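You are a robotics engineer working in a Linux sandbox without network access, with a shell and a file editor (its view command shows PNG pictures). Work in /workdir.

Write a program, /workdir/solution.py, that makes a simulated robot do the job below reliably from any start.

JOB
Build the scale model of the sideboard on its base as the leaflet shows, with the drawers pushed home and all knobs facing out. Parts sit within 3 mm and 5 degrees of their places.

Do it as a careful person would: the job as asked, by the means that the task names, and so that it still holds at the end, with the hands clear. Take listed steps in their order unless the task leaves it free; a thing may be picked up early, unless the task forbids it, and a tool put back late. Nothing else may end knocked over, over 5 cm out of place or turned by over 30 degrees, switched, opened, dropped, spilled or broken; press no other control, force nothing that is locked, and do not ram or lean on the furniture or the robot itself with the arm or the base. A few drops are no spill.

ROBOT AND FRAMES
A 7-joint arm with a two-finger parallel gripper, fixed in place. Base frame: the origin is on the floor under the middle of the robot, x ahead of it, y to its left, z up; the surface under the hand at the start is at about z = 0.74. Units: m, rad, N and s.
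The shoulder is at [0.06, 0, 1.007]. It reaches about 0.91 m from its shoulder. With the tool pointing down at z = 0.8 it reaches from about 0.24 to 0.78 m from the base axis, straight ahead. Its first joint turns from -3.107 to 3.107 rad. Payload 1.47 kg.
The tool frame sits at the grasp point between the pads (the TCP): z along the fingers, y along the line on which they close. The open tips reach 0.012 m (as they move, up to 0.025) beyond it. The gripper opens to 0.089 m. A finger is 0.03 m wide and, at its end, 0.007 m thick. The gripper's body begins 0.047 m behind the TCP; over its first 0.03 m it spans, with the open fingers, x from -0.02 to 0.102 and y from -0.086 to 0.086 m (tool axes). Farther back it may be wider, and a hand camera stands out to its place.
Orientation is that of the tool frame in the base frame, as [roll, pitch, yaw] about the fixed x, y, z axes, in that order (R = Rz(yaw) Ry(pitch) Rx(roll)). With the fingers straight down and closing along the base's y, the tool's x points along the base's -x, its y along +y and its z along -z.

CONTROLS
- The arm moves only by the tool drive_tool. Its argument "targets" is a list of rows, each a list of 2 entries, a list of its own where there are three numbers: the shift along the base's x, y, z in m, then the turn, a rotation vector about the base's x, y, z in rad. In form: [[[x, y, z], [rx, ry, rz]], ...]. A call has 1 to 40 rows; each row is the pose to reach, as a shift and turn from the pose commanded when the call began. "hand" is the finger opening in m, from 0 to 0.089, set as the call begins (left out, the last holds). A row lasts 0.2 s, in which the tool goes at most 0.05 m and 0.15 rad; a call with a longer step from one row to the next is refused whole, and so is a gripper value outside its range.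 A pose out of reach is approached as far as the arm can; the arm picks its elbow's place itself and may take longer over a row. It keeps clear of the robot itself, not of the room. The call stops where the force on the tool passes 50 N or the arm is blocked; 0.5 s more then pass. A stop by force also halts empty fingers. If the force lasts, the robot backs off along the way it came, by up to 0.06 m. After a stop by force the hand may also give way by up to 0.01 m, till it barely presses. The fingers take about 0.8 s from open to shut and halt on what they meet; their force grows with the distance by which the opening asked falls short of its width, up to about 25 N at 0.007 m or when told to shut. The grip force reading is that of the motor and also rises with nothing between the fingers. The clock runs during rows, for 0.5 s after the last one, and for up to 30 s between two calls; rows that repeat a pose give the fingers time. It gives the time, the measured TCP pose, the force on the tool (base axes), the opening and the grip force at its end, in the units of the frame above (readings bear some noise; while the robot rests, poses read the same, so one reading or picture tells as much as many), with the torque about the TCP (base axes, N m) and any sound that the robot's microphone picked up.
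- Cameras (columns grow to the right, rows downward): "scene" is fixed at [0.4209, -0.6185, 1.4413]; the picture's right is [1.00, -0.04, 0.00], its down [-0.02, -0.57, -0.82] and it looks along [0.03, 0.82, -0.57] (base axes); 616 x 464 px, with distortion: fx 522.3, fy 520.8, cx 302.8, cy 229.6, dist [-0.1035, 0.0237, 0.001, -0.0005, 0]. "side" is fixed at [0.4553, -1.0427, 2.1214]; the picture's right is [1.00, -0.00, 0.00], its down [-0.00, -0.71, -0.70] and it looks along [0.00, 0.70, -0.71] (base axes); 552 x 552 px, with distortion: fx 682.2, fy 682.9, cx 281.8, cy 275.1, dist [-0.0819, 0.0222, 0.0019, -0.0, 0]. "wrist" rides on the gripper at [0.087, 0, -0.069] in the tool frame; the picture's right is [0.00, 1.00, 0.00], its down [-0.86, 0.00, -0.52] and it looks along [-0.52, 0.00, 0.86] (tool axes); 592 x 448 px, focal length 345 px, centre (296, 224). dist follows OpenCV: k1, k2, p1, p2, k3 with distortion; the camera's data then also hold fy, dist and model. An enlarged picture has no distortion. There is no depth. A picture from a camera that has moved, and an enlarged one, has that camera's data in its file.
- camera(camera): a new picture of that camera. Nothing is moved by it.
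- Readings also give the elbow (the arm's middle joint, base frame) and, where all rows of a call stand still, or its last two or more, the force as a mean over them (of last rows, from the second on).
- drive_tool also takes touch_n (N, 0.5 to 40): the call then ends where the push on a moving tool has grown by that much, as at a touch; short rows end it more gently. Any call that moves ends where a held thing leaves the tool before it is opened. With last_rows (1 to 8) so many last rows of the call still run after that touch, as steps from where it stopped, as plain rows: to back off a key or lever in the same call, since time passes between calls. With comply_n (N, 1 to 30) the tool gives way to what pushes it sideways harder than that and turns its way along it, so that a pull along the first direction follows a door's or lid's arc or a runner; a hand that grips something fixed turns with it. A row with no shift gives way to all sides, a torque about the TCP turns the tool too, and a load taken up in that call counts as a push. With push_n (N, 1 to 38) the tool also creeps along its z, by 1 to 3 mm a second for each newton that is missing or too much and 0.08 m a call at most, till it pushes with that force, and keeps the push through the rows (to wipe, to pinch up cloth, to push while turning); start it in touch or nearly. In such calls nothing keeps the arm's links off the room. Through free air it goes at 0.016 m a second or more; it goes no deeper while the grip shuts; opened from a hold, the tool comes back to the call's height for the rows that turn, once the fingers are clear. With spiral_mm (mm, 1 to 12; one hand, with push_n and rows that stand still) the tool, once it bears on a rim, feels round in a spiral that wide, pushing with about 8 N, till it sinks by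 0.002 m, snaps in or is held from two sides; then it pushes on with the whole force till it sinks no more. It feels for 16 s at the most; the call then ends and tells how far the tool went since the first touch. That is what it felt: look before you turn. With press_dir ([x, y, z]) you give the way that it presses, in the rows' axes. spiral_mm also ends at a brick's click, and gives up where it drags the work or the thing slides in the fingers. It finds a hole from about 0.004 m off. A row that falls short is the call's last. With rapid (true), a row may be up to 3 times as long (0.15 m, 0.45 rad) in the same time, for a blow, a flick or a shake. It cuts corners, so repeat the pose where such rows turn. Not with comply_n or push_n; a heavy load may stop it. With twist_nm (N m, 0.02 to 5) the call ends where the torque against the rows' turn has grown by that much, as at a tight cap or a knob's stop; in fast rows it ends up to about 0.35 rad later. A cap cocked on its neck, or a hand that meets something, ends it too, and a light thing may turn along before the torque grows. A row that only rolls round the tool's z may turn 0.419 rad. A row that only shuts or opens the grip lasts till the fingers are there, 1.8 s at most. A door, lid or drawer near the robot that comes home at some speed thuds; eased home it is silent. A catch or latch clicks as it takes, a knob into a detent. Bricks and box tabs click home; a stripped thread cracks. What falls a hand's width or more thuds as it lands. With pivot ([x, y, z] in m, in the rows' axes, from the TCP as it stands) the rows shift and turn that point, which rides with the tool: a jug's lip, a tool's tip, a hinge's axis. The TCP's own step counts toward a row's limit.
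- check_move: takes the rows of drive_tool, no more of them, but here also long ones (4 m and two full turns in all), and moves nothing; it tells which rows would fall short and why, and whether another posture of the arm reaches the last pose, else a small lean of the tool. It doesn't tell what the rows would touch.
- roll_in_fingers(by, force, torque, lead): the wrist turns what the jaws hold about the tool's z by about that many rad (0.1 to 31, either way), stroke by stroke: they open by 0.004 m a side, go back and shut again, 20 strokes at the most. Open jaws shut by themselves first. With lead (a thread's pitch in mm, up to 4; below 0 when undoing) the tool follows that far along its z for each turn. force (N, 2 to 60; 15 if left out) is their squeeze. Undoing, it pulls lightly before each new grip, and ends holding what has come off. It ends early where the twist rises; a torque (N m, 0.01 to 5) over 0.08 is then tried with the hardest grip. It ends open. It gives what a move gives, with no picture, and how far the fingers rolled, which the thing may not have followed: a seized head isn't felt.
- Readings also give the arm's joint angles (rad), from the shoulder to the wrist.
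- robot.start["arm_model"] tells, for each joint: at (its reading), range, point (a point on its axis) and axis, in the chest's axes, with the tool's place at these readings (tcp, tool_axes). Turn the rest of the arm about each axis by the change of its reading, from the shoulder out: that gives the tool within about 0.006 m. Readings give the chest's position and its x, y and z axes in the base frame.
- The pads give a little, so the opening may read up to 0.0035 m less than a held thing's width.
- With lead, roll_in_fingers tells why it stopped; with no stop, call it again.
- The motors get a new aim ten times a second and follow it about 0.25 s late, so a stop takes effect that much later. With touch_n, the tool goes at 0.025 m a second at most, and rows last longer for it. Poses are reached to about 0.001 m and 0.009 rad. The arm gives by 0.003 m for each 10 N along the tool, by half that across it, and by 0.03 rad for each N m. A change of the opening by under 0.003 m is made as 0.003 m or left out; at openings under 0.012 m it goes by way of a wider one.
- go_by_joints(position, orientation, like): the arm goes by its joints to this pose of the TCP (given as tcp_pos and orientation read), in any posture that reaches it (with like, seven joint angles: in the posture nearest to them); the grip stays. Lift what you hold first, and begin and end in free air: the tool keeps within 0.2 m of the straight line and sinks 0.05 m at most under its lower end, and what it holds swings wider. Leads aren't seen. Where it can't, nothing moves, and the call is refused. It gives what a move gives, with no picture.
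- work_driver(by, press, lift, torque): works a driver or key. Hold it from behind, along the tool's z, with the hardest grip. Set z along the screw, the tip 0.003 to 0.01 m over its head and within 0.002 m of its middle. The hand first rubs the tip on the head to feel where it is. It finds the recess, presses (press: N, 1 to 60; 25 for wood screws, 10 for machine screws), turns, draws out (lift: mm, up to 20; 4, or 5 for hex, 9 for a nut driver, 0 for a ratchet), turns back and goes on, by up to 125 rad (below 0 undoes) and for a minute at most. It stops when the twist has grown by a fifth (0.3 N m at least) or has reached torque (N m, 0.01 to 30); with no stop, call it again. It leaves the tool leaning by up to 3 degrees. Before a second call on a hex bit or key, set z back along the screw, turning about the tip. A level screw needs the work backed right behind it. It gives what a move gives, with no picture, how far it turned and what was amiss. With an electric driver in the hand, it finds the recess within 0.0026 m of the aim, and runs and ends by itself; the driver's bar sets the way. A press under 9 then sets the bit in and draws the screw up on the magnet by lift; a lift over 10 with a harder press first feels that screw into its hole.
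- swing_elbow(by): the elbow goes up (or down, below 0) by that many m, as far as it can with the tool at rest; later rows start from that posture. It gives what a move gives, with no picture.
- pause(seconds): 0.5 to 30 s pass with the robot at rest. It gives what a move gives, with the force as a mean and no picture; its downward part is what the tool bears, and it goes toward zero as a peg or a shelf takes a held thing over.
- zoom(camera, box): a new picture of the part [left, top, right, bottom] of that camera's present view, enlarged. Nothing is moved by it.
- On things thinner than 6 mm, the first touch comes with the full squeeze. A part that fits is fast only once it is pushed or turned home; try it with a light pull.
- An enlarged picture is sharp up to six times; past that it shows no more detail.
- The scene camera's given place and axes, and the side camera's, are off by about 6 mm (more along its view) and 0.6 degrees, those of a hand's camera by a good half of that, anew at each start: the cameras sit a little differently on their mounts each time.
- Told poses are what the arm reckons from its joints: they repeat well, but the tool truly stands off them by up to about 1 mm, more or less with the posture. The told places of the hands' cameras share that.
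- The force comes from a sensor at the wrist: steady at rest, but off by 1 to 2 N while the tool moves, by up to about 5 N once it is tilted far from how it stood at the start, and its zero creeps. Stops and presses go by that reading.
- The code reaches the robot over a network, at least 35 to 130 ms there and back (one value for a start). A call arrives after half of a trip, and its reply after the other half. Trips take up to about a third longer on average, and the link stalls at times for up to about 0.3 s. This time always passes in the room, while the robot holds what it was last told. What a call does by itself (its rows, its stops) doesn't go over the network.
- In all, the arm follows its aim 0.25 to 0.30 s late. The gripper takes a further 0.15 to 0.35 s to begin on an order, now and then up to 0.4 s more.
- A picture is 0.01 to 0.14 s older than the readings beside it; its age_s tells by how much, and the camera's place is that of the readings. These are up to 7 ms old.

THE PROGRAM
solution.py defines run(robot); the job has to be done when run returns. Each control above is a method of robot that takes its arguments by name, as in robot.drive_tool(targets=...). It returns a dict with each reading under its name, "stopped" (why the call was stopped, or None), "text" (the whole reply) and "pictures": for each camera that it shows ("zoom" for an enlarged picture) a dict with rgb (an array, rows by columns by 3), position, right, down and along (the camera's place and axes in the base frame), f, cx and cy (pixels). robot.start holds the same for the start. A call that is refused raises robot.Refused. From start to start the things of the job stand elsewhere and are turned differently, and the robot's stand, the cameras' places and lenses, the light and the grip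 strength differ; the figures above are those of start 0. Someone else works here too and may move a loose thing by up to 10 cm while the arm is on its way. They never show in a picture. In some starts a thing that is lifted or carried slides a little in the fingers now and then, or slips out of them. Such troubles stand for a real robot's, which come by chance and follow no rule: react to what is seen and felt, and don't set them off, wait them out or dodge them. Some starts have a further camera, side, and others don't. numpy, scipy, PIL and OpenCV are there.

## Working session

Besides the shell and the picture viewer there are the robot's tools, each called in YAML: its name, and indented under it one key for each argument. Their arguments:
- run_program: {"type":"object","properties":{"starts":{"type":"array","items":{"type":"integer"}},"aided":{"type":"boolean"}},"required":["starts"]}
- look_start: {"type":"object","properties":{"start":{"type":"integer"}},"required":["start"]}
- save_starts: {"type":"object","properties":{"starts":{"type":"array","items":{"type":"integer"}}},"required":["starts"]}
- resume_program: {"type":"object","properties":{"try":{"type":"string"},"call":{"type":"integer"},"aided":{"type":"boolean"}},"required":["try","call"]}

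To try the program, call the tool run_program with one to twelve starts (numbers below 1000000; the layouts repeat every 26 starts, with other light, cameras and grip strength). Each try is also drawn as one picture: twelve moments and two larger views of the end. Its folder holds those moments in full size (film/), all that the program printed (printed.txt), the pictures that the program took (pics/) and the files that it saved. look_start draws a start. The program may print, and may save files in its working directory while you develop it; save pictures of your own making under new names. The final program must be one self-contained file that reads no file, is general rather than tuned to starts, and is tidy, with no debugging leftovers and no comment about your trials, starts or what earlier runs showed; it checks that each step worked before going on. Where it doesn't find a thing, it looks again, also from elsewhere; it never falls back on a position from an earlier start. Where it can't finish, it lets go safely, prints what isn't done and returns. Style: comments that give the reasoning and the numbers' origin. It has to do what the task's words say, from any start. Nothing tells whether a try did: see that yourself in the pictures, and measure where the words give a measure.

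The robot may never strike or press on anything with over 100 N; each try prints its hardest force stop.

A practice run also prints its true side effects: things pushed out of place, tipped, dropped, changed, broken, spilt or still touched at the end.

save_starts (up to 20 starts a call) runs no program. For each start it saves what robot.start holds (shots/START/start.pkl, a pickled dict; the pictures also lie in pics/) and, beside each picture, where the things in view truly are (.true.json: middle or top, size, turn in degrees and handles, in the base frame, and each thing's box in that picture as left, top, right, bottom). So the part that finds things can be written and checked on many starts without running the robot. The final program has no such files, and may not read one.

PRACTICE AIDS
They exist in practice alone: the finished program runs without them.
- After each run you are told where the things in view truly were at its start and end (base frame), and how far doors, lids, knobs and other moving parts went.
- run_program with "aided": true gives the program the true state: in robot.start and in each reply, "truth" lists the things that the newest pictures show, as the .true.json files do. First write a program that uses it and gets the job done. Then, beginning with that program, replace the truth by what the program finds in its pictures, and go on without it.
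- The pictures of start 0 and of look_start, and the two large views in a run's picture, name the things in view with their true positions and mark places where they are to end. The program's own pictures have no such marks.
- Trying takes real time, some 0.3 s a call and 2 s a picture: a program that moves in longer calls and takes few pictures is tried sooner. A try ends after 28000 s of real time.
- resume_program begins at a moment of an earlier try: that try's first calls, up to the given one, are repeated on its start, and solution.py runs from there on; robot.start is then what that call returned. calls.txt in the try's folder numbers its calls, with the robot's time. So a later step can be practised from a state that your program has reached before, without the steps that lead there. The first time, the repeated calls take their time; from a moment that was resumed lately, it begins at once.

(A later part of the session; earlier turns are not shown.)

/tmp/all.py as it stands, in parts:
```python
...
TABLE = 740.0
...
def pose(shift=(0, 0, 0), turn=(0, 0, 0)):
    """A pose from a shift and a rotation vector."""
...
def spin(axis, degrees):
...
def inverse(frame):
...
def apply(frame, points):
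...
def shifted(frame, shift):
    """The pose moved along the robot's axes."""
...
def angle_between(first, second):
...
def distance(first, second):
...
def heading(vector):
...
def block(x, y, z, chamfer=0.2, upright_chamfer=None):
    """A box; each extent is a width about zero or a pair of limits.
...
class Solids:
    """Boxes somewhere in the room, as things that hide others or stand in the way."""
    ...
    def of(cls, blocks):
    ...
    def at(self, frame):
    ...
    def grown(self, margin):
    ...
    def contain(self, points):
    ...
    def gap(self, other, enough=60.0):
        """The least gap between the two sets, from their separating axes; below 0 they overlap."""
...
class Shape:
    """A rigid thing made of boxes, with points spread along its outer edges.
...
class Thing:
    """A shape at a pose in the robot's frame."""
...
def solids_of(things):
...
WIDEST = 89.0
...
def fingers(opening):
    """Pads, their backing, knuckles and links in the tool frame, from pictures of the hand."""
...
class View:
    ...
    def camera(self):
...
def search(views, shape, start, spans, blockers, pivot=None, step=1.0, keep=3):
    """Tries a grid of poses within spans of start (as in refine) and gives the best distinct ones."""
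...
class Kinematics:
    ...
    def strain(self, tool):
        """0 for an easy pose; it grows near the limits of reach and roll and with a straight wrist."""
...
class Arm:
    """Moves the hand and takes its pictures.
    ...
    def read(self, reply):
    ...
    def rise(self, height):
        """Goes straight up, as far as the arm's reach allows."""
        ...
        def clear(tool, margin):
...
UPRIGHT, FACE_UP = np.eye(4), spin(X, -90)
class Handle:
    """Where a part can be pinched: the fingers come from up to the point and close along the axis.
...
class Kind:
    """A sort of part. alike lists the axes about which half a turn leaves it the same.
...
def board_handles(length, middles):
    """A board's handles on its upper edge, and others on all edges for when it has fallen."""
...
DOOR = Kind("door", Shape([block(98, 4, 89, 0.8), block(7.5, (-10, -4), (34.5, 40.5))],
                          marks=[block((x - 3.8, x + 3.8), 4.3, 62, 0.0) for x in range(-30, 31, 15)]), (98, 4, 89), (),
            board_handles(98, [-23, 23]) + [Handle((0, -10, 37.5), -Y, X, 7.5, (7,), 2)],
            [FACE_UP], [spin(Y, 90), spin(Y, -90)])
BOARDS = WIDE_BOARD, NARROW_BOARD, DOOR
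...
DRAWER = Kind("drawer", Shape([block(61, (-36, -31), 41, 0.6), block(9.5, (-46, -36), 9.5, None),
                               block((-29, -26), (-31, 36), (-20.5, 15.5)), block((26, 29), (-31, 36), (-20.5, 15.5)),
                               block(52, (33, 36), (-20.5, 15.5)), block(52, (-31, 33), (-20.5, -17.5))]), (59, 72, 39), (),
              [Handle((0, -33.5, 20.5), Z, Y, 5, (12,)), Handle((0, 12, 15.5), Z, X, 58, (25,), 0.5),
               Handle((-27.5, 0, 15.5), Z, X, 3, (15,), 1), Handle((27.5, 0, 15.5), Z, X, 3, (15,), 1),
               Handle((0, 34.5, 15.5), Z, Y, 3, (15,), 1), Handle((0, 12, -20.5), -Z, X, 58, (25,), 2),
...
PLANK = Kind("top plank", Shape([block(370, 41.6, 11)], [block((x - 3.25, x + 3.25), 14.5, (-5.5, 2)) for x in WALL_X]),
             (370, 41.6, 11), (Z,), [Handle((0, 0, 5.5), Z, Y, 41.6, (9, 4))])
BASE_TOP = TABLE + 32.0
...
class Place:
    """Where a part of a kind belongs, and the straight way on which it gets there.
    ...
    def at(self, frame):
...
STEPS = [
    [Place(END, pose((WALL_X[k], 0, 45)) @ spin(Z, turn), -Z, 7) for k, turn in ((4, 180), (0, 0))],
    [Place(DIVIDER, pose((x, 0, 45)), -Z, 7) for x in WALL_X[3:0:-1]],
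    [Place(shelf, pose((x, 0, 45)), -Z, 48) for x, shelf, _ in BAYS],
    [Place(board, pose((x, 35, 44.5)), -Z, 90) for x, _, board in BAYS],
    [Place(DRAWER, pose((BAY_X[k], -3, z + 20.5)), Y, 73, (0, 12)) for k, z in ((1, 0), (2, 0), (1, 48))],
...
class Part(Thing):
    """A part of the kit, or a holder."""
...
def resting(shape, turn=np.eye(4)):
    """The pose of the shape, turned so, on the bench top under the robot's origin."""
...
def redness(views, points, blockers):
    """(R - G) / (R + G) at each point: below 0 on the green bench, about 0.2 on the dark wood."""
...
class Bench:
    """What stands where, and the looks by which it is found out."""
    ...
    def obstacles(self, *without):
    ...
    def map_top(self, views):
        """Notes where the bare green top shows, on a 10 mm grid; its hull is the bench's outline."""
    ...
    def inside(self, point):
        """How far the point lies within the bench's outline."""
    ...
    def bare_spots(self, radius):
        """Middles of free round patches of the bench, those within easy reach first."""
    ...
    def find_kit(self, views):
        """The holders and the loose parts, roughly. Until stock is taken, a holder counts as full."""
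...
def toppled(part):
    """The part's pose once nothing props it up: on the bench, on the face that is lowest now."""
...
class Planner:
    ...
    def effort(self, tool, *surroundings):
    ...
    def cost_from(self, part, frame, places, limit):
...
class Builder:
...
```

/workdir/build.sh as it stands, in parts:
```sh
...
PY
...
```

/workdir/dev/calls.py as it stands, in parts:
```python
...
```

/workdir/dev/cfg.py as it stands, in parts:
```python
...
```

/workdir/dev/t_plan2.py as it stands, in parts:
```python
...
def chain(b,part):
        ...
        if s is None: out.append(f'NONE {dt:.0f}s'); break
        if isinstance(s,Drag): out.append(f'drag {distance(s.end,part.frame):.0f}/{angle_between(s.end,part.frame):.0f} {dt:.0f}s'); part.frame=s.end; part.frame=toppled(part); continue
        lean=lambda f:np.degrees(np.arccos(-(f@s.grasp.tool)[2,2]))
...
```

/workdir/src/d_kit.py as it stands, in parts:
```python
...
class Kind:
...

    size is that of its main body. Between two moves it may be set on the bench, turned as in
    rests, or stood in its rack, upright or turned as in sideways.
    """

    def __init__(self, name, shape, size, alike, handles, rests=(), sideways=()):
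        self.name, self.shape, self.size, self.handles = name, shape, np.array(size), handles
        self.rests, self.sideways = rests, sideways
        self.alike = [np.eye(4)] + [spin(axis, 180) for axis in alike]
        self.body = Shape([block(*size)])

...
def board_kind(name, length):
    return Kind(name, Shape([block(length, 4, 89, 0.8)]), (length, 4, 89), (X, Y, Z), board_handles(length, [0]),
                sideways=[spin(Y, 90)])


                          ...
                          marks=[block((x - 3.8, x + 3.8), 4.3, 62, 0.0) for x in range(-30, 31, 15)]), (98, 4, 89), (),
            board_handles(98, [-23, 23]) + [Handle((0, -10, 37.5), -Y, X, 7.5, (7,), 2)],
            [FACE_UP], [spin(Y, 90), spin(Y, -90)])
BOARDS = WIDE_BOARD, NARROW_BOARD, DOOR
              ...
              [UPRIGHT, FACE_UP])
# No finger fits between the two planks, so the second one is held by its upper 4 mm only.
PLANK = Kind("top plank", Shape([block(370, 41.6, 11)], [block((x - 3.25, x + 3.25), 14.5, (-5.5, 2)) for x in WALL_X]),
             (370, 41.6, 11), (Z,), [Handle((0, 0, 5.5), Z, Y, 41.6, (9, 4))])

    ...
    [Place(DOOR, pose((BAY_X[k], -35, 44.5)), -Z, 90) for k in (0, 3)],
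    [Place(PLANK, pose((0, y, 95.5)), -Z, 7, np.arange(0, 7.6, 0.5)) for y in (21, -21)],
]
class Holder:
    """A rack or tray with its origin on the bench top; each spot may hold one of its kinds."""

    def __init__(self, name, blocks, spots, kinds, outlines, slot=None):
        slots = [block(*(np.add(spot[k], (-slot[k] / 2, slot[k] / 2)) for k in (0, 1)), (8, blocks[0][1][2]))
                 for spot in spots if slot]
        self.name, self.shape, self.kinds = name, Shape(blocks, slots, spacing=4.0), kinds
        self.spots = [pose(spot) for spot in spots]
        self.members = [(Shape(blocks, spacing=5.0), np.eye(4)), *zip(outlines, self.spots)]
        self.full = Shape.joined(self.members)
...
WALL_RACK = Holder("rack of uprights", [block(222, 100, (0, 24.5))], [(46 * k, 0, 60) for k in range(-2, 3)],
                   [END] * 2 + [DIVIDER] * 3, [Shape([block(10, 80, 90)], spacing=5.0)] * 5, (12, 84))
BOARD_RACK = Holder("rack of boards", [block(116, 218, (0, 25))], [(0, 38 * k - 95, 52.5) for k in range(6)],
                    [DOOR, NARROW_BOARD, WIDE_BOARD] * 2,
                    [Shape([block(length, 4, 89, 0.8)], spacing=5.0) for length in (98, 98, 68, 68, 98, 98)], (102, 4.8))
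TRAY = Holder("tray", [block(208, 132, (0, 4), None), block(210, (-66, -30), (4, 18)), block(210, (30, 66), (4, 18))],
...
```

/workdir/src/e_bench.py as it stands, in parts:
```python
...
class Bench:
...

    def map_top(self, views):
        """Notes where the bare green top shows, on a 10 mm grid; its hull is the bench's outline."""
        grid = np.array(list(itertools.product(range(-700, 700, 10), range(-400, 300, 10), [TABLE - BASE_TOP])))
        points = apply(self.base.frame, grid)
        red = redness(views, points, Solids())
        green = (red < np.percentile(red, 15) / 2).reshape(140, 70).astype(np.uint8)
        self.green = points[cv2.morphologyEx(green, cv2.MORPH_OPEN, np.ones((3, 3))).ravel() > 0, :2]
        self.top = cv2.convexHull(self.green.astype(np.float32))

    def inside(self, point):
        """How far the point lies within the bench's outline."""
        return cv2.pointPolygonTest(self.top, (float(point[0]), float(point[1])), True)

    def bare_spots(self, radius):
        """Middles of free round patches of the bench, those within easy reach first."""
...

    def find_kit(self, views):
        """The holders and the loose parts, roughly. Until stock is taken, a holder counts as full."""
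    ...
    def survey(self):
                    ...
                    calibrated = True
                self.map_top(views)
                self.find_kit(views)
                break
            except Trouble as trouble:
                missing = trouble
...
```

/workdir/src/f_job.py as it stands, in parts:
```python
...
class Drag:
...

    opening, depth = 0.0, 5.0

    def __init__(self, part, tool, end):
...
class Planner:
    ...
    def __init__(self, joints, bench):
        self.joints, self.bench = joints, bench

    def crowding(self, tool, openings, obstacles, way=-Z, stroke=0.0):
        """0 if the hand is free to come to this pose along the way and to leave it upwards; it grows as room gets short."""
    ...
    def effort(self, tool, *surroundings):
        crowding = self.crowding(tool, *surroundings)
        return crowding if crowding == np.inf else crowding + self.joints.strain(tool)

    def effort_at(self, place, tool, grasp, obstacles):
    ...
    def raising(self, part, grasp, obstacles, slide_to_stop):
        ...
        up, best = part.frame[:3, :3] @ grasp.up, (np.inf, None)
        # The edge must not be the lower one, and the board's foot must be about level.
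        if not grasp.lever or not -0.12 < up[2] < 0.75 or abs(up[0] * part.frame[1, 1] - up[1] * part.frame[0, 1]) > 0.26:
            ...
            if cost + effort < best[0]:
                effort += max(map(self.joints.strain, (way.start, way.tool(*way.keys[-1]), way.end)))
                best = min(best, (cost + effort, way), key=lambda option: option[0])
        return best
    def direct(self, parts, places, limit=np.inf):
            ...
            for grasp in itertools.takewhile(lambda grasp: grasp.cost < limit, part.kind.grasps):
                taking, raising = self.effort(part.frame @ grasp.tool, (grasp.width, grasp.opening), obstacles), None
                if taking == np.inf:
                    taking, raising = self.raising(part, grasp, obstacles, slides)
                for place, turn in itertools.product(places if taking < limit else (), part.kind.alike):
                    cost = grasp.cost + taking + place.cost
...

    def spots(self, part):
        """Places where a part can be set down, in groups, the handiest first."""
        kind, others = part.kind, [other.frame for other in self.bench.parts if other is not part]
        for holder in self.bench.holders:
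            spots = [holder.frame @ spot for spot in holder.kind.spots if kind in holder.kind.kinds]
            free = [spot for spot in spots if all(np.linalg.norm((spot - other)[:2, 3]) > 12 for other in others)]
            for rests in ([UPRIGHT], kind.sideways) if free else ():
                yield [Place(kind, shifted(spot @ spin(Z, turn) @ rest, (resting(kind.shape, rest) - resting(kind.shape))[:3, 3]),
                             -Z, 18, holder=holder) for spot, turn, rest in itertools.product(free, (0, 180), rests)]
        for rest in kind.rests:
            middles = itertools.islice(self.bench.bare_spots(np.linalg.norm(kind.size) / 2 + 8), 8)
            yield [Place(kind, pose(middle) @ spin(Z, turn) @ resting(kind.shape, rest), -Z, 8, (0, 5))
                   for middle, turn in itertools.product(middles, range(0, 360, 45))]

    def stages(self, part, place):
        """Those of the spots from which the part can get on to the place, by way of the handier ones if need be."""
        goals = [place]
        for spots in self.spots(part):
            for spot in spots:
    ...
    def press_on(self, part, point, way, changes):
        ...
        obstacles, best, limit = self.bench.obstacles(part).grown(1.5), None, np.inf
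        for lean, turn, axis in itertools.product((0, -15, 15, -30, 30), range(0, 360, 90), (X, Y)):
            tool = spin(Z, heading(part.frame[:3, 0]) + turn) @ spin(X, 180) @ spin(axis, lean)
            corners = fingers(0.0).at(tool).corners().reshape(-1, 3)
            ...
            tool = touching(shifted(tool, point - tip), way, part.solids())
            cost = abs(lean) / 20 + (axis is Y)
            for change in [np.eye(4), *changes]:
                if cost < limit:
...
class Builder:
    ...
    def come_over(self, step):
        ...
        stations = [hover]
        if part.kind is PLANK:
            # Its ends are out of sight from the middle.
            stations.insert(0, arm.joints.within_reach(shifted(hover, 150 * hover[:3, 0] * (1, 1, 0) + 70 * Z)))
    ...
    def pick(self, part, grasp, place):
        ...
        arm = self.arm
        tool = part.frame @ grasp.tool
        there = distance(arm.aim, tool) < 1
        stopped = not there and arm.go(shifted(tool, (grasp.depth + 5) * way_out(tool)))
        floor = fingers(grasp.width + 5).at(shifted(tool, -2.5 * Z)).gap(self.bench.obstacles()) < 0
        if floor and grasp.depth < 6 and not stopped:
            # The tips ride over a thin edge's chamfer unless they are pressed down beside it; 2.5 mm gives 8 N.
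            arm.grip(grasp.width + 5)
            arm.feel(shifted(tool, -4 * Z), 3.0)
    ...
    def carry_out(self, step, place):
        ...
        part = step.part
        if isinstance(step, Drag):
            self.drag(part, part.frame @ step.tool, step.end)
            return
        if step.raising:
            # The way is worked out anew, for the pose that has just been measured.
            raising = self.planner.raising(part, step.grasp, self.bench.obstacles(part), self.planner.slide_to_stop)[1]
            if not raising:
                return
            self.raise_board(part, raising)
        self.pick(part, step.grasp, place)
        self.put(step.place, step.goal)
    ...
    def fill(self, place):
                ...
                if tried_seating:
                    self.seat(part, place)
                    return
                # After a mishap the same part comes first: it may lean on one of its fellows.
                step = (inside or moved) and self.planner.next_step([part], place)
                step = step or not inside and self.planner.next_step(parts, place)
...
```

```bash
cd /workdir; cat > /tmp/e.py <<'E'
from dev.ed import *
sub(D,'''    size is that of its main body. Between two moves it may be set on the bench, turned as in
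    rests, or stood in its rack, upright or turned as in sideways.
    """

    def __init__(self, name, shape, size, alike, handles, rests=(), sideways=()):
        self.name, self.shape, self.size, self.handles = name, shape, np.array(size), handles
        self.rests, self.sideways = rests, sideways
''','''    size is that of its main body. Between two moves it may be set on the bench, turned as in rests.
    """

    def __init__(self, name, shape, size, alike, handles, rests=()):
        self.name, self.shape, self.size, self.handles, self.rests = name, shape, np.array(size), handles, rests
''')
sub(D,'''(X, Y, Z), board_handles(length, [0]),
                sideways=[spin(Y, 90)])''','''(X, Y, Z), board_handles(length, [0]))''')
sub(D,'''(7,), 2)],
            [FACE_UP], [spin(Y, 90), spin(Y, -90)])''','''(7,), 2)], [FACE_UP])''')
sub(D,'''(Z,), [Handle((0, 0, 5.5), Z, Y, 41.6, (9, 4))])''','''(Z,),
             [Handle((0, 0, 5.5), Z, Y, 41.6, (9,)), Handle((0, 0, 5.5), Z, Y, 41.6, (4,), 1, steepest=18),
              Handle((0, 0, -5.5), -Z, Y, 41.6, (9,), 2), Handle((0, 20.8, 0), Y, Z, 11, (22,), 2)], [UPRIGHT])''')
sub(D,'''    """A rack or tray with its origin on the bench top; each spot may hold one of its kinds."""

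    def __init__(self, name, blocks, spots, kinds, outlines, slot=None):''','''    """A rack or tray with its origin on the bench top; each spot may hold one of its kinds.

    sideways tells which kinds also fit a spot when turned over, and by which turns.
    """

    def __init__(self, name, blocks, spots, kinds, outlines, slot=None, sideways=()):''')
sub(D,'''        self.spots = [pose(spot) for spot in spots]
''','''        self.spots, self.sideways = [pose(spot) for spot in spots], dict(sideways)
''')
sub(D,'''* 5, (12, 84))''','''* 5, (12, 84),
                   {PLANK: [spin(Y, 90)]})''')
sub(D,'''(102, 4.8))''','''(102, 4.8),
                    {kind: [spin(Y, 90)] + [spin(Y, -90)] * (kind is DOOR) for kind in BOARDS})''')
between(E_,'    def map_top(','    def inside(','''    def map_top(self, views):
        """Notes where the bare green top shows, on a 10 mm grid; its hull is the bench's outline."""
        grid = np.array(list(itertools.product(range(-700, 700, 10), range(-400, 300, 10), [TABLE - BASE_TOP])))
        points = apply(self.base.frame, grid)
        red = redness(views, points, Solids())
        green = (red < np.percentile(red, 15) / 2).reshape(140, 70).astype(np.uint8)
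        green = cv2.morphologyEx(green, cv2.MORPH_OPEN, np.ones((3, 3))).ravel() > 0
        self.top = cv2.convexHull(points[green, :2].astype(np.float32))
        # It will be bare, too, where the loose parts and their shadows are now.
        covered = solids_of(self.parts).grown(30.0).contain(points) & [self.inside(point) > 0 for point in points]
        self.green = points[green | covered, :2]

''')
between(E_,'    def bare_spots(','    def find_kit(','''    def bare_spots(self, size, part):
        """Poses, square to the base, on patches of this size that are free for the part; those within easy reach first."""
        scaled = 2 * self.green @ self.base.frame[:2, :2] / size
        filled = cKDTree(scaled).query_ball_point(scaled, 1.0, p=np.inf, return_length=True)
        patch, things, taken = Solids.of([block(*size, (TABLE, TABLE + 50))]), solids_of(self.things(part)), []
        for k in np.argsort(np.abs(np.linalg.norm(self.green - self.arm.joints.shoulder[:2], axis=1) - 520)):
            if filled[k] >= 0.97 * filled.max() and all(np.linalg.norm(scaled[k] - other) > 0.85 for other in taken):
                spot = pose((*self.green[k], 0)) @ spin(Z, heading(self.base.frame[:3, 0]))
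                if patch.at(spot).gap(things) > 5:
                    taken.append(scaled[k])
                    yield spot

''')
sub(E_,'''                self.map_top(views)
                self.find_kit(views)
''','''                self.find_kit(views)
                self.map_top(views)
''')
between(F,'    def spots(self, part):','    def stages(','''    def spots(self, part):
        """Places where a part can be set down, in groups, the handiest first."""
        kind, groups = part.kind, []
        others = [other.frame for other in self.bench.parts if other is not part]
        for holder in self.bench.holders:
            spots = [holder.frame @ spot @ inverse(resting(holder.kind.kinds[0].shape)) for spot in holder.kind.spots]
            free = [spot for spot in spots if all(np.linalg.norm((spot - other)[:2, 3]) > 12 for other in others)]
            for rests in ([UPRIGHT] * (kind in holder.kind.kinds), holder.kind.sideways.get(kind, [])):
                groups.append([Place(kind, spot @ spin(Z, turn) @ resting(kind.shape, rest), -Z, 18, holder=holder)
                               for spot, turn, rest in itertools.product(free, (0, 180), rests)])
        # A plank only finds room along the bench.
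        patch, turns = ((390, 70), [0]) if kind is PLANK else ([0.8 * np.linalg.norm(kind.size) + 15] * 2, range(0, 360, 45))
        bare = list(itertools.islice(self.bench.bare_spots(patch, part), 8))
        groups += [[Place(kind, spot @ spin(Z, turn) @ resting(kind.shape, rest), -Z, 8, (0, 5))
                    for spot, turn in itertools.product(bare, turns)] for rest in kind.rests]
        return sorted(filter(None, groups), key=lambda spots: spots[0].frame[2, 2] < 0.9)

''')
sub(F,'''        self.joints, self.bench = joints, bench

    def crowding''','''        self.joints, self.bench, self.tried = joints, bench, []

    def doubt(self, tool):
        """A cost for coming back to where the hand has been for this part: that did not bring it home."""
        return sum(np.exp(-(distance(tool, other) / 15) ** 2 - (angle_between(tool, other) / 20) ** 2) for other in self.tried)

    def crowding''')
sub(F,'''crowding + self.joints.strain(tool)
''','''crowding + self.joints.strain(tool)
''')
sub(F,'''                effort += max(map(self.joints.strain, (way.start, way.tool(*way.keys[-1]), way.end)))
''','''                effort += max(map(self.joints.strain, (way.start, way.tool(*way.keys[-1]), way.end))) + self.doubt(way.start)
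''')
sub(F,'''                taking, raising = self.effort(part.frame @ grasp.tool, (grasp.width, grasp.opening), obstacles), None
                if taking == np.inf:
                    taking, raising = self.raising(part, grasp, obstacles, slides)
''','''                tool = part.frame @ grasp.tool
                taking, raising = self.effort(tool, (grasp.width, grasp.opening), obstacles), None
                if taking == np.inf:
                    taking, raising = self.raising(part, grasp, obstacles, slides)
                else:
                    taking += self.doubt(tool)
''')
sub(F,'''itertools.product((0, -15, 15, -30, 30), range(0, 360, 90), (X, Y)):
            tool =''','''itertools.product((0, -15, 15, -30, 30, -45, 45), (0, 90, 180, 270, 45, 135, 225, 315), (X, Y)):
            cost = abs(lean) / 20 + (axis is Y) + turn % 90 / 45
            if cost >= limit:
                continue
            tool =''')
sub(F,'''            cost = abs(lean) / 20 + (axis is Y)
''','''            cost += self.doubt(tool)
''')
sub(F,'''        # The edge must not be the lower one, and the board's foot must be about level.''','''        # The edge may be up to 7 degrees below the board's foot, and the foot 15 degrees off level.''')
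sub(F,'''        if part.kind is PLANK:
            # Its ends''','''        if part.kind is PLANK and abs(before[2, 0]) < 0.5:
            # Its ends''')
sub(F,'''        if isinstance(step, Drag):
            self.drag(part, part.frame @ step.tool, step.end)
            return
        if step.raising:
            # The way is worked out anew, for the pose that has just been measured.
            raising = self.planner.raising(part, step.grasp, self.bench.obstacles(part), self.planner.slide_to_stop)[1]
            if not raising:
                return
            self.raise_board(part, raising)
''','''        tool, planner = part.frame @ step.tool, self.planner
        # The way of raising is worked out anew, for the pose that has just been measured.
        raising = step.raising and planner.raising(part, step.grasp, self.bench.obstacles(part), planner.slide_to_stop)[1]
        planner.tried.append(tool)
        if isinstance(step, Drag):
            self.drag(part, tool, step.end)
            return
        if step.raising:
            if not raising:
                return
            self.raise_board(part, raising)
''')
sub(F,'''    opening, depth = 0.0, 5.0
''','''    opening, depth, raising = 0.0, 5.0, None
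''')
sub(F,'''                    self.seat(part, place)
                    return
''','''                    self.seat(part, place)
                    self.planner.tried.clear()
                    return
''')
E
PYTHONPATH=. python3 /tmp/e.py; sed -i 's/ drag {distance(s.end,part.frame):.0f}\/{angle_between(s.end,part.frame):.0f}/XX/' dev/t_plan2.py
cat > dev/t_case.py <<'E'
# plan chain for the last state of recorded searches: RUN[:k]
from dev.t_plan2 import *
def load_case(run,k):
    R=pickle.load(open(f'runs/{run}/rec.pkl','rb')); d=drops(run)[k]; b=bench_from(d['state'],R); part=b.parts[d['part']]
    if d.get('found') is not None: part.frame=d['found']
    first=bench_from(R['states'][0],R)
    grid=apply(b.base.frame,np.array(list(itertools.product(range(-700, 700, 10), range(-400, 300, 10), [TABLE - BASE_TOP]))))
    cov=solids_of([p for p in first.parts if p.kind in (PLANK,DRAWER)]).grown(30.).contain(grid)&[b.inside(p)>0 for p in grid]
    b.green=grid[cov|(cKDTree(b.green).query(grid[:,:2])[0]<3),:2]
    return b,part,d.get('found') is not None
def go(a):
    run,k=a; b,part,ok=load_case(run,k)
    return f'{run}:{k} {part.kind.name} z{part.frame[2,3]:.0f} up {part.frame[2,:3].round(2)}: '+(chain(b,part) if ok else 'not found')
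def cases(args):
    J=[]
    for a in args:
        run=a.split(':')[0]
        if ':' in a: J+=[(run,int(k)) for k in a.split(':')[1].split(',')]; continue
        seen=[]
        for k,d in enumerate(drops(run)):
            f=d.get('found')
            if f is not None and all(distance(f,o)>5 for o in seen): seen.append(f); J.append((run,k))
    return J
if __name__=='__main__':
    with mp.Pool(2) as p:
        for o in p.imap(go,cases(sys.argv[1:]),1): print(o,flush=True)
E
time dev/py -m dev.t_case 032_start82:0 032_start80:2; dev/py -m dev.t_plank 032_start80:2 | cut -c1-60
```

```text
032_start82:0 top plank z746 up [-0.    0.01 -1.  ]: NONE 5s
032_start80:2 top plank z746 up [-0.   -0.01  1.  ]: drag 45/0 5s | place d4 c1.0 0>0 0s
032_start80:2 (-13.9 -96.5 -26.2 | -0.3 0.1 3.7)
 dy 0 inside 133 drag False []
 dy -20 inside 113 drag True [(2.2, (9.0), (1.0), [((inf), (
 dy -35 inside 98 drag True [(0.0, (9.0), (0.3), [((inf), (7
 dy -55 inside 78 drag True [(0.0, (9.0), (0.3), [((inf), (7
 dy -75 inside 58 drag True [(0.0, (9.0), (0.3), [((inf), (7
real	0m6.642s
user	0m10.834s
sys	0m0.233s
```

```bash
cd /workdir; cat > /tmp/e.py <<'E'
from dev.ed import *
between(F,'    def drag(self, part, places, limit):','    def press_on(','''    def drag(self, parts, places):
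        """The best drag of one of the parts to where it can go straight to one of the places, or None."""
        ways, best, limit = [(self.bench.base.frame @ spin(Z, angle))[:3, 0] for angle in range(-90, 270, 45)], None, 20.0
        for length, part, way in itertools.product((30, 45, 65, 90, 120, 160), parts, ways):
            cost = length / 25
            drag = cost < limit and self.drag_to(part, length * way)
            if drag:
                # It must also do if the part lags 10 mm behind the fingers.
                cost += self.cost_from(part, shifted(toppled(part), (length - 10) * way), places, limit - cost)
                best, limit = (drag, cost) if cost < limit else (best, limit)
        return best

''')
between(F,'''        if step:
            return step
        drags =''','''

# ---------------------------------------------------------------------------- the job''','''        return step or self.drag(parts, goals)
''')
E
PYTHONPATH=. python3 /tmp/e.py; time dev/py -m dev.t_case 032_start82:0 032_start80:2;  time dev/py -m dev.t_case 030_start54 030_start55 030_start57 030_start58 030_start59 030_start53
```

```text
032_start82:0 top plank z746 up [-0.    0.01 -1.  ]: drag 30/0 5s | turned d9 c3.5 30>60 4s | stage d9 c1.5 60>30 2s | place d4 c1.0 0>0 0s
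032_start80:2 top plank z746 up [-0.   -0.01  1.  ]: drag 45/0 6s | place d4 c1.0 0>0 0s
030_start54:0 narrow backboard z743 up [ 0.    1.   -0.01]: turned FLIP d16 c2.4 26>8 4s | place d6 c4.0 30>60 0s
030_start55:0 wide backboard z784 up [ 0.    0.14 -0.99]: place d6 c2.0 4>4 0s
030_start55:1 wide backboard z793 up [ 0.    0.04 -1.  ]: place d16 c0.0 2>0 0s
030_start55:2 narrow backboard z793 up [-0.    0.01  1.  ]: place d16 c0.0 0>0 0s
030_start55:3 drawer z761 up [-0.   -0.01  1.  ]: place d12 c0.9 18>18 0s
030_start55:4 door z757 up [0.  1.  0.1]: NONE 31s
030_start55:6 door z754 up [-0.    1.    0.06]: NONE 31s
030_start57:0 wide backboard z793 up [-0.  0.  1.]: place d16 c0.0 0>0 0s
030_start57:1 wide backboard z801 up [-0.65 -0.4   0.65]: stage d16 c4.2 24>45 1s | place d16 c0.0 0>0 0s
030_start57:2 narrow backboard z757 up [-0.01 -0.95  0.32]: drag 30/0 5s | place FLIP d16 c0.0 25>0 0s
030_start58:0 wide backboard z743 up [-0.01 -1.   -0.01]: NONE 1s
030_start58:3 narrow backboard z782 up [-0.   -1.    0.07]: place SCOOP d16 c0.4 55>8 0s
030_start59:0 wide backboard z879 up [0.59 0.   0.81]: place d16 c0.4 28>8 0s
030_start59:1 narrow backboard z758 up [-0.4   0.92  0.06]: NONE 2s
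030_start59:2 narrow backboard z742 up [-0.01  1.    0.  ]: NONE 4s
030_start59:3 narrow backboard z742 up [-0.  1. -0.]: NONE 3s
030_start59:4 narrow backboard z742 up [-0.  1. -0.]: NONE 4s
030_start59:6 narrow backboard z742 up [-0.01  1.    0.01]: NONE 4s
030_start59:8 narrow backboard z742 up [-0.01  1.    0.01]: NONE 4s
030_start59:12 narrow backboard z743 up [-0.01  1.    0.  ]: NONE 4s
030_start53:0 wide shelf z761 up [-0.02  0.   -1.  ]: drag 160/0 3s | stage d5 c3.2 45>45 0s | place d10 c0.0 0>0 0s
030_start53:1 wide shelf z748 up [0.1  0.01 0.99]: stage d5 c3.2 39>45 0s | place d10 c0.0 0>0 0s
030_start53:2 wide shelf z788 up [0.09 0.01 1.  ]: drag 120/0 3s | place d5 c1.0 0>0 0s
030_start53:3 wide shelf z752 up [-0.01  0.31  0.95]: drag 45/0 4s | place d5 c1.0 0>0 0s
real	0m11.776s
user	0m17.991s
sys	0m0.121s

real	0m58.683s
user	1m51.189s
sys	0m0.463s
```

```bash
cd /workdir; cat > dev/mapdrop.py <<'E'
from dev.map import *
from dev.t_case import load_case
ims=[]
for a in sys.argv[1:]:
    run,k=a.split(':'); b,part,ok=load_case(run,int(k))
    im,px=bmap(b,[part],0.9,a); c=px(part.frame[:3,3])[0]; x=int(np.clip(c[0]-300,0,im.shape[1]-600)); im=im[200:650,x:x+600].copy()
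    cv2.putText(im,a+' z%.0f '%part.frame[2,3]+str(part.frame[2,:3].round(2)),(3,14),0,0.5,(255,255,0),1); ims.append(im)
mont(ims,'v/a.png',3 if len(ims)!=4 else 2,1.0)
E
dev/py -m dev.mapdrop 030_start55:4 030_start55:6 030_start58:0 030_start59:1 030_start59:2 030_start57:2
```

```text
(no output)
```

View /workdir/v/a.png

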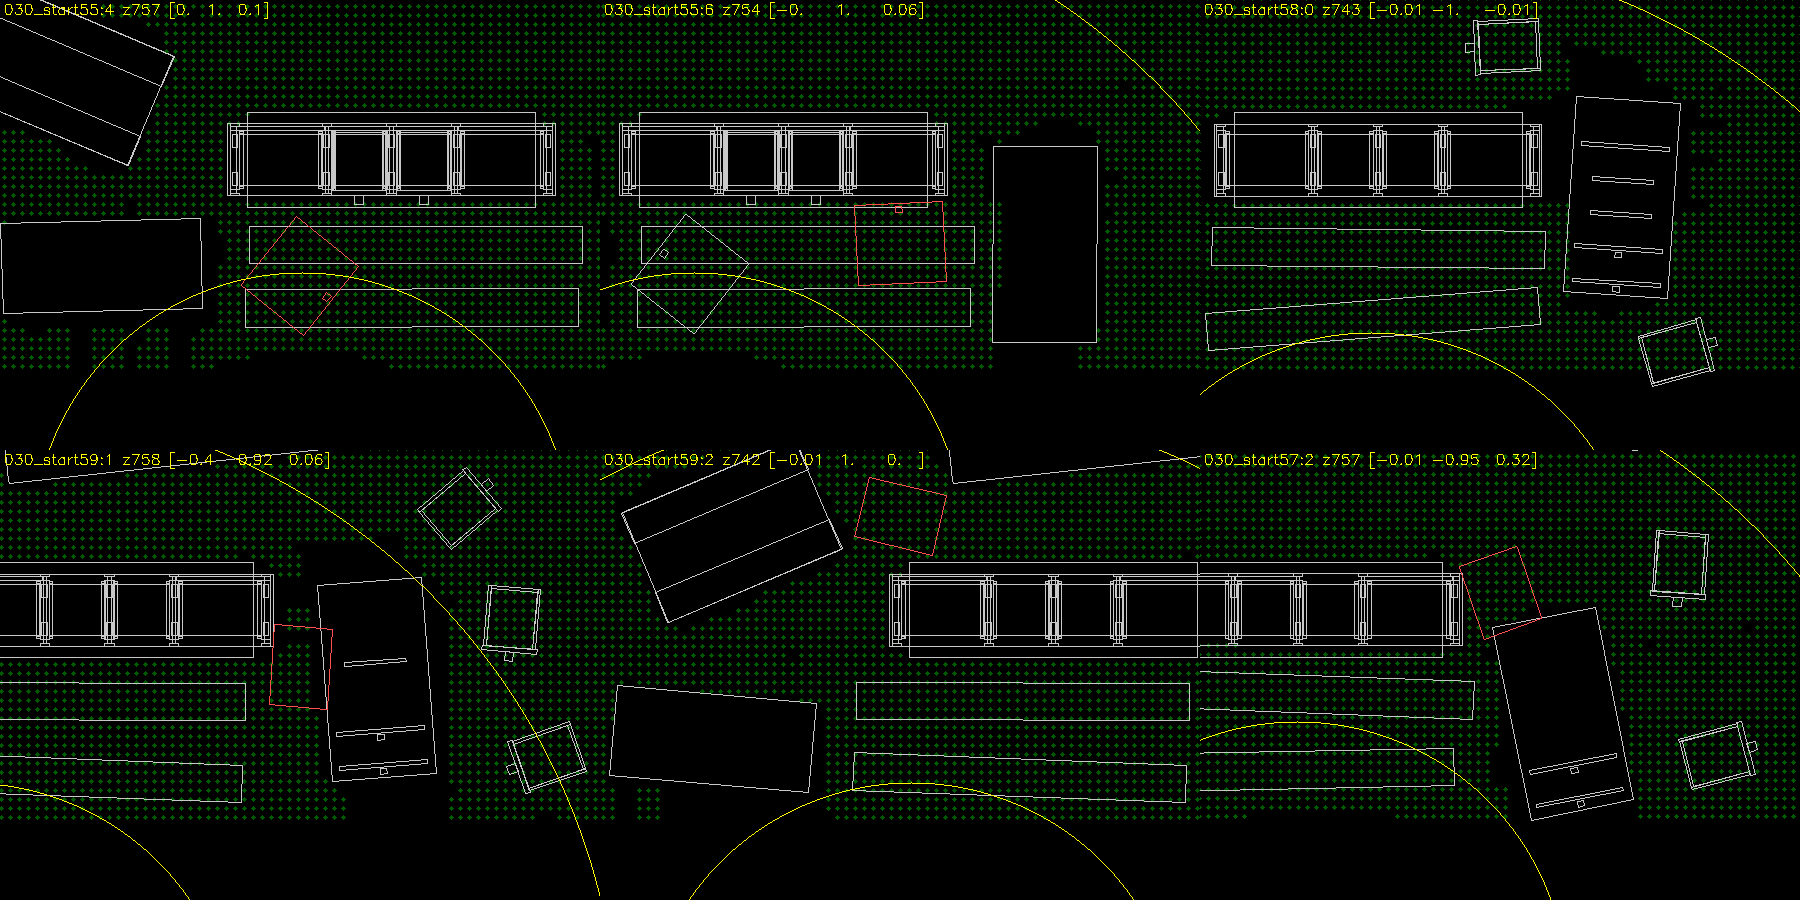

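```bash
cd /workdir; for d in runs/*/; do if [ -f $d/log.txt ] && ! grep -q -E "^DROP|SAY" $d/log.txt; then python3 - $d <<'E'
import sys,re
d=sys.argv[1]; L=open(d+'log.txt').read().split('\n'); pick=None
for i,l in enumerate(L):
    if l.startswith('pick call'): pick=l
    if 'left the tool' in l or 'has left the fingers' in l:
        f=next((x for x in L[i:i+60] if 'search_near pics' in x),''); sp=next((x for x in L[i:i+8] if 'find_again' in x),'')
        m=re.search(r'pick call (\d+).*: ([a-z ]+) at \(([^|]*)\|.* w (\d+) d (\d+)',pick or '')
        c=re.search(r'call (\d+).*row (\d+)',l)
        print(d[5:-1],m and (m[2],m[3].strip(),'d'+m[5]),'dcall',c and m and int(c[1])-int(m[1]),'row',c and c[2],sp[sp.find('spot'):],re.sub(r'.*\] ','',f)[:50])
E
fi; done; ls runs | sed 's/_.*//' | uniq -c | tr '\n' ' '
```

```text
012_start2 None dcall None row 4 ) 
012_start2 None dcall None row None ) 
012_start3 None dcall None row 8 ) 
012_start3 None dcall None row None ) 
012_start4 None dcall None row 3 ) 
013_start2 None dcall None row 5 ) 
013_start2 None dcall None row None ) 
013_start2 None dcall None row 5 ) 
013_start2 None dcall None row None ) 
013_start2 None dcall None row 9 ) 
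013_start2 None dcall None row None ) 
014_start28 None dcall None row 3  
014_start31 None dcall None row 4  
016_start31 None dcall None row 1 ) 
016_start31 None dcall None row 1 ) 
017_start10 None dcall None row 5 spot [582. 132. 951.] True (622.7 69.1 761.4 | 69.3 -54.2 -90.4) cpu=98
021_start26 None dcall None row 1  
022_start26 None dcall None row 1  
022_start26 None dcall None row 1  
022_start26 None dcall None row 6  
025_start9 ('end', '35.3 490.7 800.0', 'd22') dcall 5 row 4 spot [ 36. 491. 929.] False (35.6 490.6 800.0 | -1.0 -2.7 -39.4) cpu=75
026_start35 ('wide backboard', '645.0 77.6 792.3', 'd16') dcall 46 row 3 spot [550. -63. 743.] True (534.8 -15.4 784.5 | -177.8 -27.8 0.0) cpu=14
027_start53 ('top plank', '315.1 329.8 745.2', 'd4') dcall 4 row 3 spot [316. 330. 765.] True (316.7 331.3 745.7 | 0.1 0.0 -44.3) cpu=171
027_start56 ('end', '126.1 432.5 799.8', 'd22') dcall None row None spot [397. 361. 849.] True (461.6 427.4 788.8 | -96.9 38.7 -31.1) cpu=11
027_start57 ('drawer', '322.4 -465.5 760.9', 'd12') dcall 5 row 11 spot [ 364. -388.  922.] True (344.8 -416.3 760.6 | 0.1 0.0 42.6) cpu=159
032_start80 ('wide backboard', '684.2 138.6 792.7', 'd16') dcall 5 row 5 spot [684. 139. 950.] True (683.3 139.2 792.7 | 0.4 -0.1 -45.1) cpu=109
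032_start80 ('drawer', '639.1 -100.6 760.8', 'd12') dcall 5 row 6 spot [634. -92. 914.] True (645.0 -102.6 760.7 | -0.1 -0.2 48.3) cpu=170
032_start80 ('top plank', '373.2 194.4 744.9', 'd4') dcall 4 row 3 spot [374. 194. 765.] True (374.4 195.1 745.7 | -0.4 0.2 -39.6) cpu=330
032_start82 ('top plank', '421.6 163.2 745.3', 'd4') dcall 5 row 33 spot [502. 222. 900.] True (446.4 165.7 745.7 | 166.7 -67.2 -0.2) cpu=13
      1 002       1 003       1 004       1 005       1 006      12 007       1 008       1 009       1 010       2 011       6 012       2 013       4 014       1 015       1 016       4 017       1 019       1 020       1 021       1 022       1 023       2 024       4 025       1 026       8 027       6 028       5 029       6 030       2 031       6 032 
```

```bash
cd /workdir; for r in runs/027_* runs/028_* runs/032_*; do grep -A14 -E "^pick.*top plank.* d 4 " $r/log.txt | awk -v r=$r '/^pick/{if(o)print o; o=r" "$0; sub(/pick call.*tilt/,"",o); n=0} /^put/{o=o" "$11} /left the tool/{o=o" SLIP"} /look_in_hand/{if(n++==0){s=$0; sub(/.*score/,"",s); o=o s}} /left [0-9-]/{o=o $0} END{if(o)print o}' | sed 's/runs\///; s/  */ /g' | cut -c1-190; done; grep -h -A25 "^put" runs/027_*/log.txt runs/032_*/log.txt | grep -c rubbed; dev/py dev/calls.py 032_start80 690 696 | cut -c1-250
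```

```text
027_start1 0 cost 1.00 w 42 d 4 tool [ 52. 418. 771. -86. 0. 0.] -0.0 0.86 shown 174 d=(-0.3 -0.7 -0.1 | -0.3 -0.1 0.1) left 0.0 short 5.0
027_start53 0 cost 1.00 w 42 d 4 tool [ 52. 417. 771. -96. 0. -0.] SLIP
027_start53 0 cost 1.00 w 42 d 4 tool [ 52. 419. 771. -96. 0. -0.] 0.0 0.85 shown 169 d=(-0.5 -0.3 -0.8 | 0.0 -0.1 -0.0) left 0.0 short 4.5
027_start54 0 cost 1.00 w 42 d 4 tool [ 38. 359. 771. -79. 0. 0.] 0.0 0.90 shown 177 d=(-0.1 -0.0 0.4 | 0.5 0.2 -0.2) left 1.5 push [ 0.5 -0.7 -3.1] left 0.0 short 5.0
027_start55 0 cost 1.00 w 42 d 4 tool [-23. 317. 771. -63. -0. 0.] -0.0 0.89 shown 154 d=(-0.1 -0.3 -0.5 | -0.1 -0.1 -0.2) left 0.0 short 4.5
027_start57 0 cost 1.00 w 42 d 4 tool [ -2. 290. 771. 93. -0. 0.] -0.0 0.89 shown 122 d=(-0.2 -0.0 -1.6 | -0.2 -0.2 -0.1) left 0.0 short 3.0
027_start58 0 cost 1.00 w 42 d 4 tool [ 44. 366. 771. 86. 0. 0.] 0.0 0.79 shown 157 d=(-0.7 -0.3 0.0 | -0.3 -0.4 0.1) left 0.0 short 5.5
027_start61 0 cost 1.00 w 42 d 4 tool [ 43. 367. 771. -89. -0. -0.] 0.0 0.81 shown 168 d=(-0.4 -0.2 0.2 | -0.2 -0.0 0.0) left 0.0 short 4.5
032_start79 0 cost 1.00 w 42 d 4 tool [ 52. 416. 771. -90. 0. 0.] -0.0 0.86 shown 175 d=(-0.6 -0.2 -0.8 | -0.3 -0.3 -0.1)
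032_start80 0 cost 1.00 w 42 d 4 tool [ 32. 369. 770. -72. 0. 0.] SLIP
032_start80 0 cost 1.00 w 42 d 4 tool [ 32. 370. 771. -71. -0. 0.] 0.0 0.86 shown 158 d=(-0.8 -0.1 0.3 | 0.1 0.1 0.1)
032_start81 0 cost 1.00 w 42 d 4 tool [-24. 318. 771. -66. 0. 0.] 0.0 0.80 shown 152 d=(0.4 -0.2 1.0 | 0.1 -0.0 0.1) left 0.0 short
032_start82 0 cost 1.90 w 42 d 4 tool [ 25. 395. 774. -65. 17. 8.] -0.0 SLIP
032_start83 0 cost 1.00 w 42 d 4 tool [ -2. 293. 771. 92. -0. 0.] -0.0 0.93 shown 151 d=(0.4 -0.1 -0.3 | 0.1 -0.2 -0.0) left 0.0 short
0
691 drive_tool {} 2 [  0.2  -0.  -30.5] -> [372.8 195.3 778.3] F [ 0.  -0.4  0.1] w 53.7 g 0.1 
692 drive_tool {'touch_n': 5.0} 8 [-0. -0. -9.] -> [373.2 195.3 769.5] F [ 0.1 -0.6 -0.1] w 53.7 g 0.1 
693 drive_tool {'hand': 0.0296} 1 [0. 0. 0.] -> [373.1 195.1 769.6] F [-0.2 -0.6  0. ] w 41.6 g 27.8 
694 drive_tool {} 3 [ 0.  0. 20.] -> [372.9 195.1 790. ] F [ 0.  -0.2  0. ] w 29.7 g 0.0 stopped in row 3: the held thing left the tool; th
696 drive_tool {} 4 [-0.1 -0.1 40. ] -> [372.7 194.9 830.3] F [ 0.3 -0.1 -0.1] w 29.7 g 0.0 
```

```bash
cd /workdir; cat > /tmp/e.py <<'E'
from dev.ed import *
sub(D,'41.6, (4,), 1, steepest=18)','41.6, (6,), 1, steepest=18)')
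sub(D,'held by its upper 4 mm only','held by its upper 6 mm only')
sub(D,'np.arange(0, 7.6, 0.5)','np.arange(0, 8.6, 0.5)')
sub(D,'''    return Kind(name, Shape([block(length, 4, 89, 0.8)]), (length, 4, 89), (X, Y, Z), board_handles(length, [0]))''',
'''    # A narrow one can also be carried flat, to a spot where there is room to raise it.
    across = [Handle((0, -2, 0), -Y, X, length, (3.2,), 2, steepest=0)] * (length < WIDEST)
    return Kind(name, Shape([block(length, 4, 89, 0.8)]), (length, 4, 89), (X, Y, Z), board_handles(length, [0]) + across,
                [FACE_UP] * len(across))''')
E
PYTHONPATH=. python3 /tmp/e.py
cat > dev/mkresume.py <<'E'
# usage: mkresume RUN drop-index|sINDEX  -> dev/cfg.py with the state; prints the call to resume from
import sys,pickle,base64,zlib,numpy as np
run,k=sys.argv[1:3]
R=pickle.load(open(f'runs/{run}/rec.pkl','rb'))
if k[0]=='s':
    st=R['states'][int(k[1:])]; lost=None
    call=[int(l.split()[2]) for l in open(f'runs/{run}/log.txt') if l.startswith('fill call')][int(k[1:])]
else:
    d=pickle.load(open(f'runs/{run}/drops.pkl','rb'))[int(k)]; st=d['state']; lost=d['part']
    call=R['views'][d['views'][-1]]['call']
    if d.get('found') is not None: st['parts'][lost]=(st['parts'][lost][0],d['found'],False)
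st['green']=st['green'].astype(np.float32)
blob=dict(state=st,lost=lost,lenses=R['lenses'],start={k:R['start'][k] for k in ('arm_model','chest axes','chest position')},first=R['states'][0]['parts'])
open('dev/state_blob.py','w').write('_BLOB=%r\n'%base64.b64encode(zlib.compress(pickle.dumps(blob))))
print('resume',run,'call',call)
E
cat > dev/resume.py <<'E'
# ---- dev: goes on from a recorded state
import base64 as _b64, zlib as _zlib
def _run(robot):
    B=_pickle.loads(_zlib.decompress(_b64.b64decode(_BLOB))); st=B['state']; pics={}
    for n in ('wrist','scene','side')[:len(B['lenses'])]:
        rep=robot.camera(camera=n); pics[n]=rep['pictures'][n]
    robot.start={**robot.pause(seconds=0.5),**B['start'],'pictures':pics}
    arm=Arm(robot); bench=Bench(arm)
    for lens,o in zip(_LENSES,B['lenses']): lens.offset=o
    bench.green,bench.top=st['green'].astype(float),st['top']
    for n,f in st['fixtures']:
        g=globals()[n]
        if isinstance(g,Holder): bench.holders.append(Part(g,f))
        else: bench.fixtures.append(Thing(g,f))
    bench.base=bench.fixtures[0]
    for n,f,s in st['parts']:
        p=Part(globals()[n],f); p.seated=s; bench.parts.append(p)
    grid=apply(bench.base.frame,np.array(list(itertools.product(range(-700,700,10),range(-400,300,10),[TABLE-BASE_TOP]))))
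    cov=solids_of([Thing(globals()[n].shape,f) for n,f,s in B['first'] if n in ('PLANK','DRAWER')]).grown(30.).contain(grid)&[bench.inside(p)>0 for p in grid]
    bench.green=grid[cov|(cKDTree(bench.green).query(grid[:,:2])[0]<3),:2]
    if B['lost'] is not None:
        p=bench.parts.pop(B['lost']); p.strayed=True; bench.parts.insert(0,p)
    steps=[[q for q in places if not any(p.seated and distance(p.frame,q.at(bench.base.frame).frame)<3 for p in bench.parts)] for places in STEPS]
    steps=[s for s in steps if s][:globals().get('_NSTEPS',9)]
    try: Builder(arm,bench).build(steps); print('The sideboard is built.')
    except (Trouble,robot.Refused) as t: print(f'Stopped: {t}')
    arm.rise(TABLE+300)
E
dev/py dev/mkresume.py 032_start82 0; ./build.sh dev/hook.py dev/state_blob.py dev/resume.py; dev/py -m dev.t_case 032_start82:0 030_start59:1,2; grep -n "^53[0-9]\|^54[0-9]\|^55[0-9]" runs/032_start82/calls.txt | cut -c1-100 | sed -n '8,30p' | tail -8
```

```text
resume 032_start82 call 555
032_start82:0 top plank z746 up [-0.    0.01 -1.  ]: drag 30/0 5s | turned d9 c3.5 30>60 4s | stage d9 c1.5 60>30 2s | place d6 c1.0 0>0 0s
030_start59:1 narrow backboard z758 up [-0.4   0.92  0.06]: NONE 16s
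030_start59:2 narrow backboard z742 up [-0.01  1.    0.  ]: drag 30/0 19s | lying d3 c2.0 0>0 16s | place FLIP d16 c0.0 25>0 1s
552:552 835.1 s drive_tool
553:553 835.2 s camera
554:554 835.3 s zoom
555:555 835.4 s zoom
556:556 865.5 s camera
557:557 867.0 s drive_tool
558:558 872.1 s drive_tool
559:559 876.8 s drive_tool
```

resume_program:
  try: "032_start82"
  call: 555

```text
start 82: the program ran to its end; ended at 1050 s after 134 calls; force stops 0; side effects: none; picture: runs/033_start82/film.png
truly, at the start (base frame, m): model end middle [0.127, 0.43, 0.8], turned -40.0 degrees; model divider middle [0.092, 0.459, 0.8], turned -40.0 degrees; model divider middle [0.163, 0.4, 0.8], turned -40.0 degrees; model divider middle [0.233, 0.341, 0.8], turned -40.0 degrees; model end middle [0.198, 0.37, 0.8], turned 140.0 degrees; wide model shelf middle [0.263, 0.561, 0.761], turned -38.0 degrees; wide model backboard middle [0.723, 0.036, 0.793], turned -42.0 degrees; narrow model shelf middle [0.349, 0.494, 0.761], turned -38.0 degrees; narrow model backboard middle [0.672, -0.021, 0.793], turned -42.0 degrees; narrow model shelf middle [0.408, 0.57, 0.761], turned -38.0 degrees; narrow model backboard middle [0.698, 0.007, 0.793], turned -42.0 degrees; wide model shelf middle [0.323, 0.637, 0.761], turned -38.0 degrees; wide model backboard middle [0.748, 0.064, 0.793], turned -42.0 degrees; model drawer middle [0.845, -0.051, 0.76], turned 55.0 degrees; model drawer middle [0.713, -0.213, 0.76], turned -38.0 degrees; model drawer middle [0.755, 0.207, 0.76], turned 167.0 degrees
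truly, at the end (base frame, m): model end middle [0.398, 0.359, 0.817], turned -45.0 degrees; model divider middle [0.571, 0.186, 0.817], turned -45.0 degrees; model divider middle [0.52, 0.237, 0.817], turned -45.0 degrees; model divider middle [0.469, 0.288, 0.817], turned -45.0 degrees; model end middle [0.642, 0.115, 0.817], turned 135.0 degrees; wide model shelf middle [0.433, 0.324, 0.817], turned -45.0 degrees; narrow model shelf middle [0.546, 0.212, 0.817], turned -45.0 degrees; wide model shelf middle [0.607, 0.15, 0.817], turned -45.0 degrees; model drawer middle [0.489, 0.256, 0.84], turned -45.0 degrees; model drawer middle [0.489, 0.257, 0.792], turned -45.0 degrees; model drawer middle [0.54, 0.206, 0.792], turned -45.0 degrees; striped model door middle [0.406, 0.296, 0.817], turned -45.0 degrees; striped model door middle [0.58, 0.123, 0.817], turned -45.0 degrees; walnut top board middle [0.535, 0.252, 0.867], turned -45.0 degrees; walnut top board middle [0.505, 0.222, 0.867], turned 135.0 degrees; model base middle [0.52, 0.237, 0.76], turned -45.0 degrees
The sideboard is built.
end t=1050 cpu=27
```

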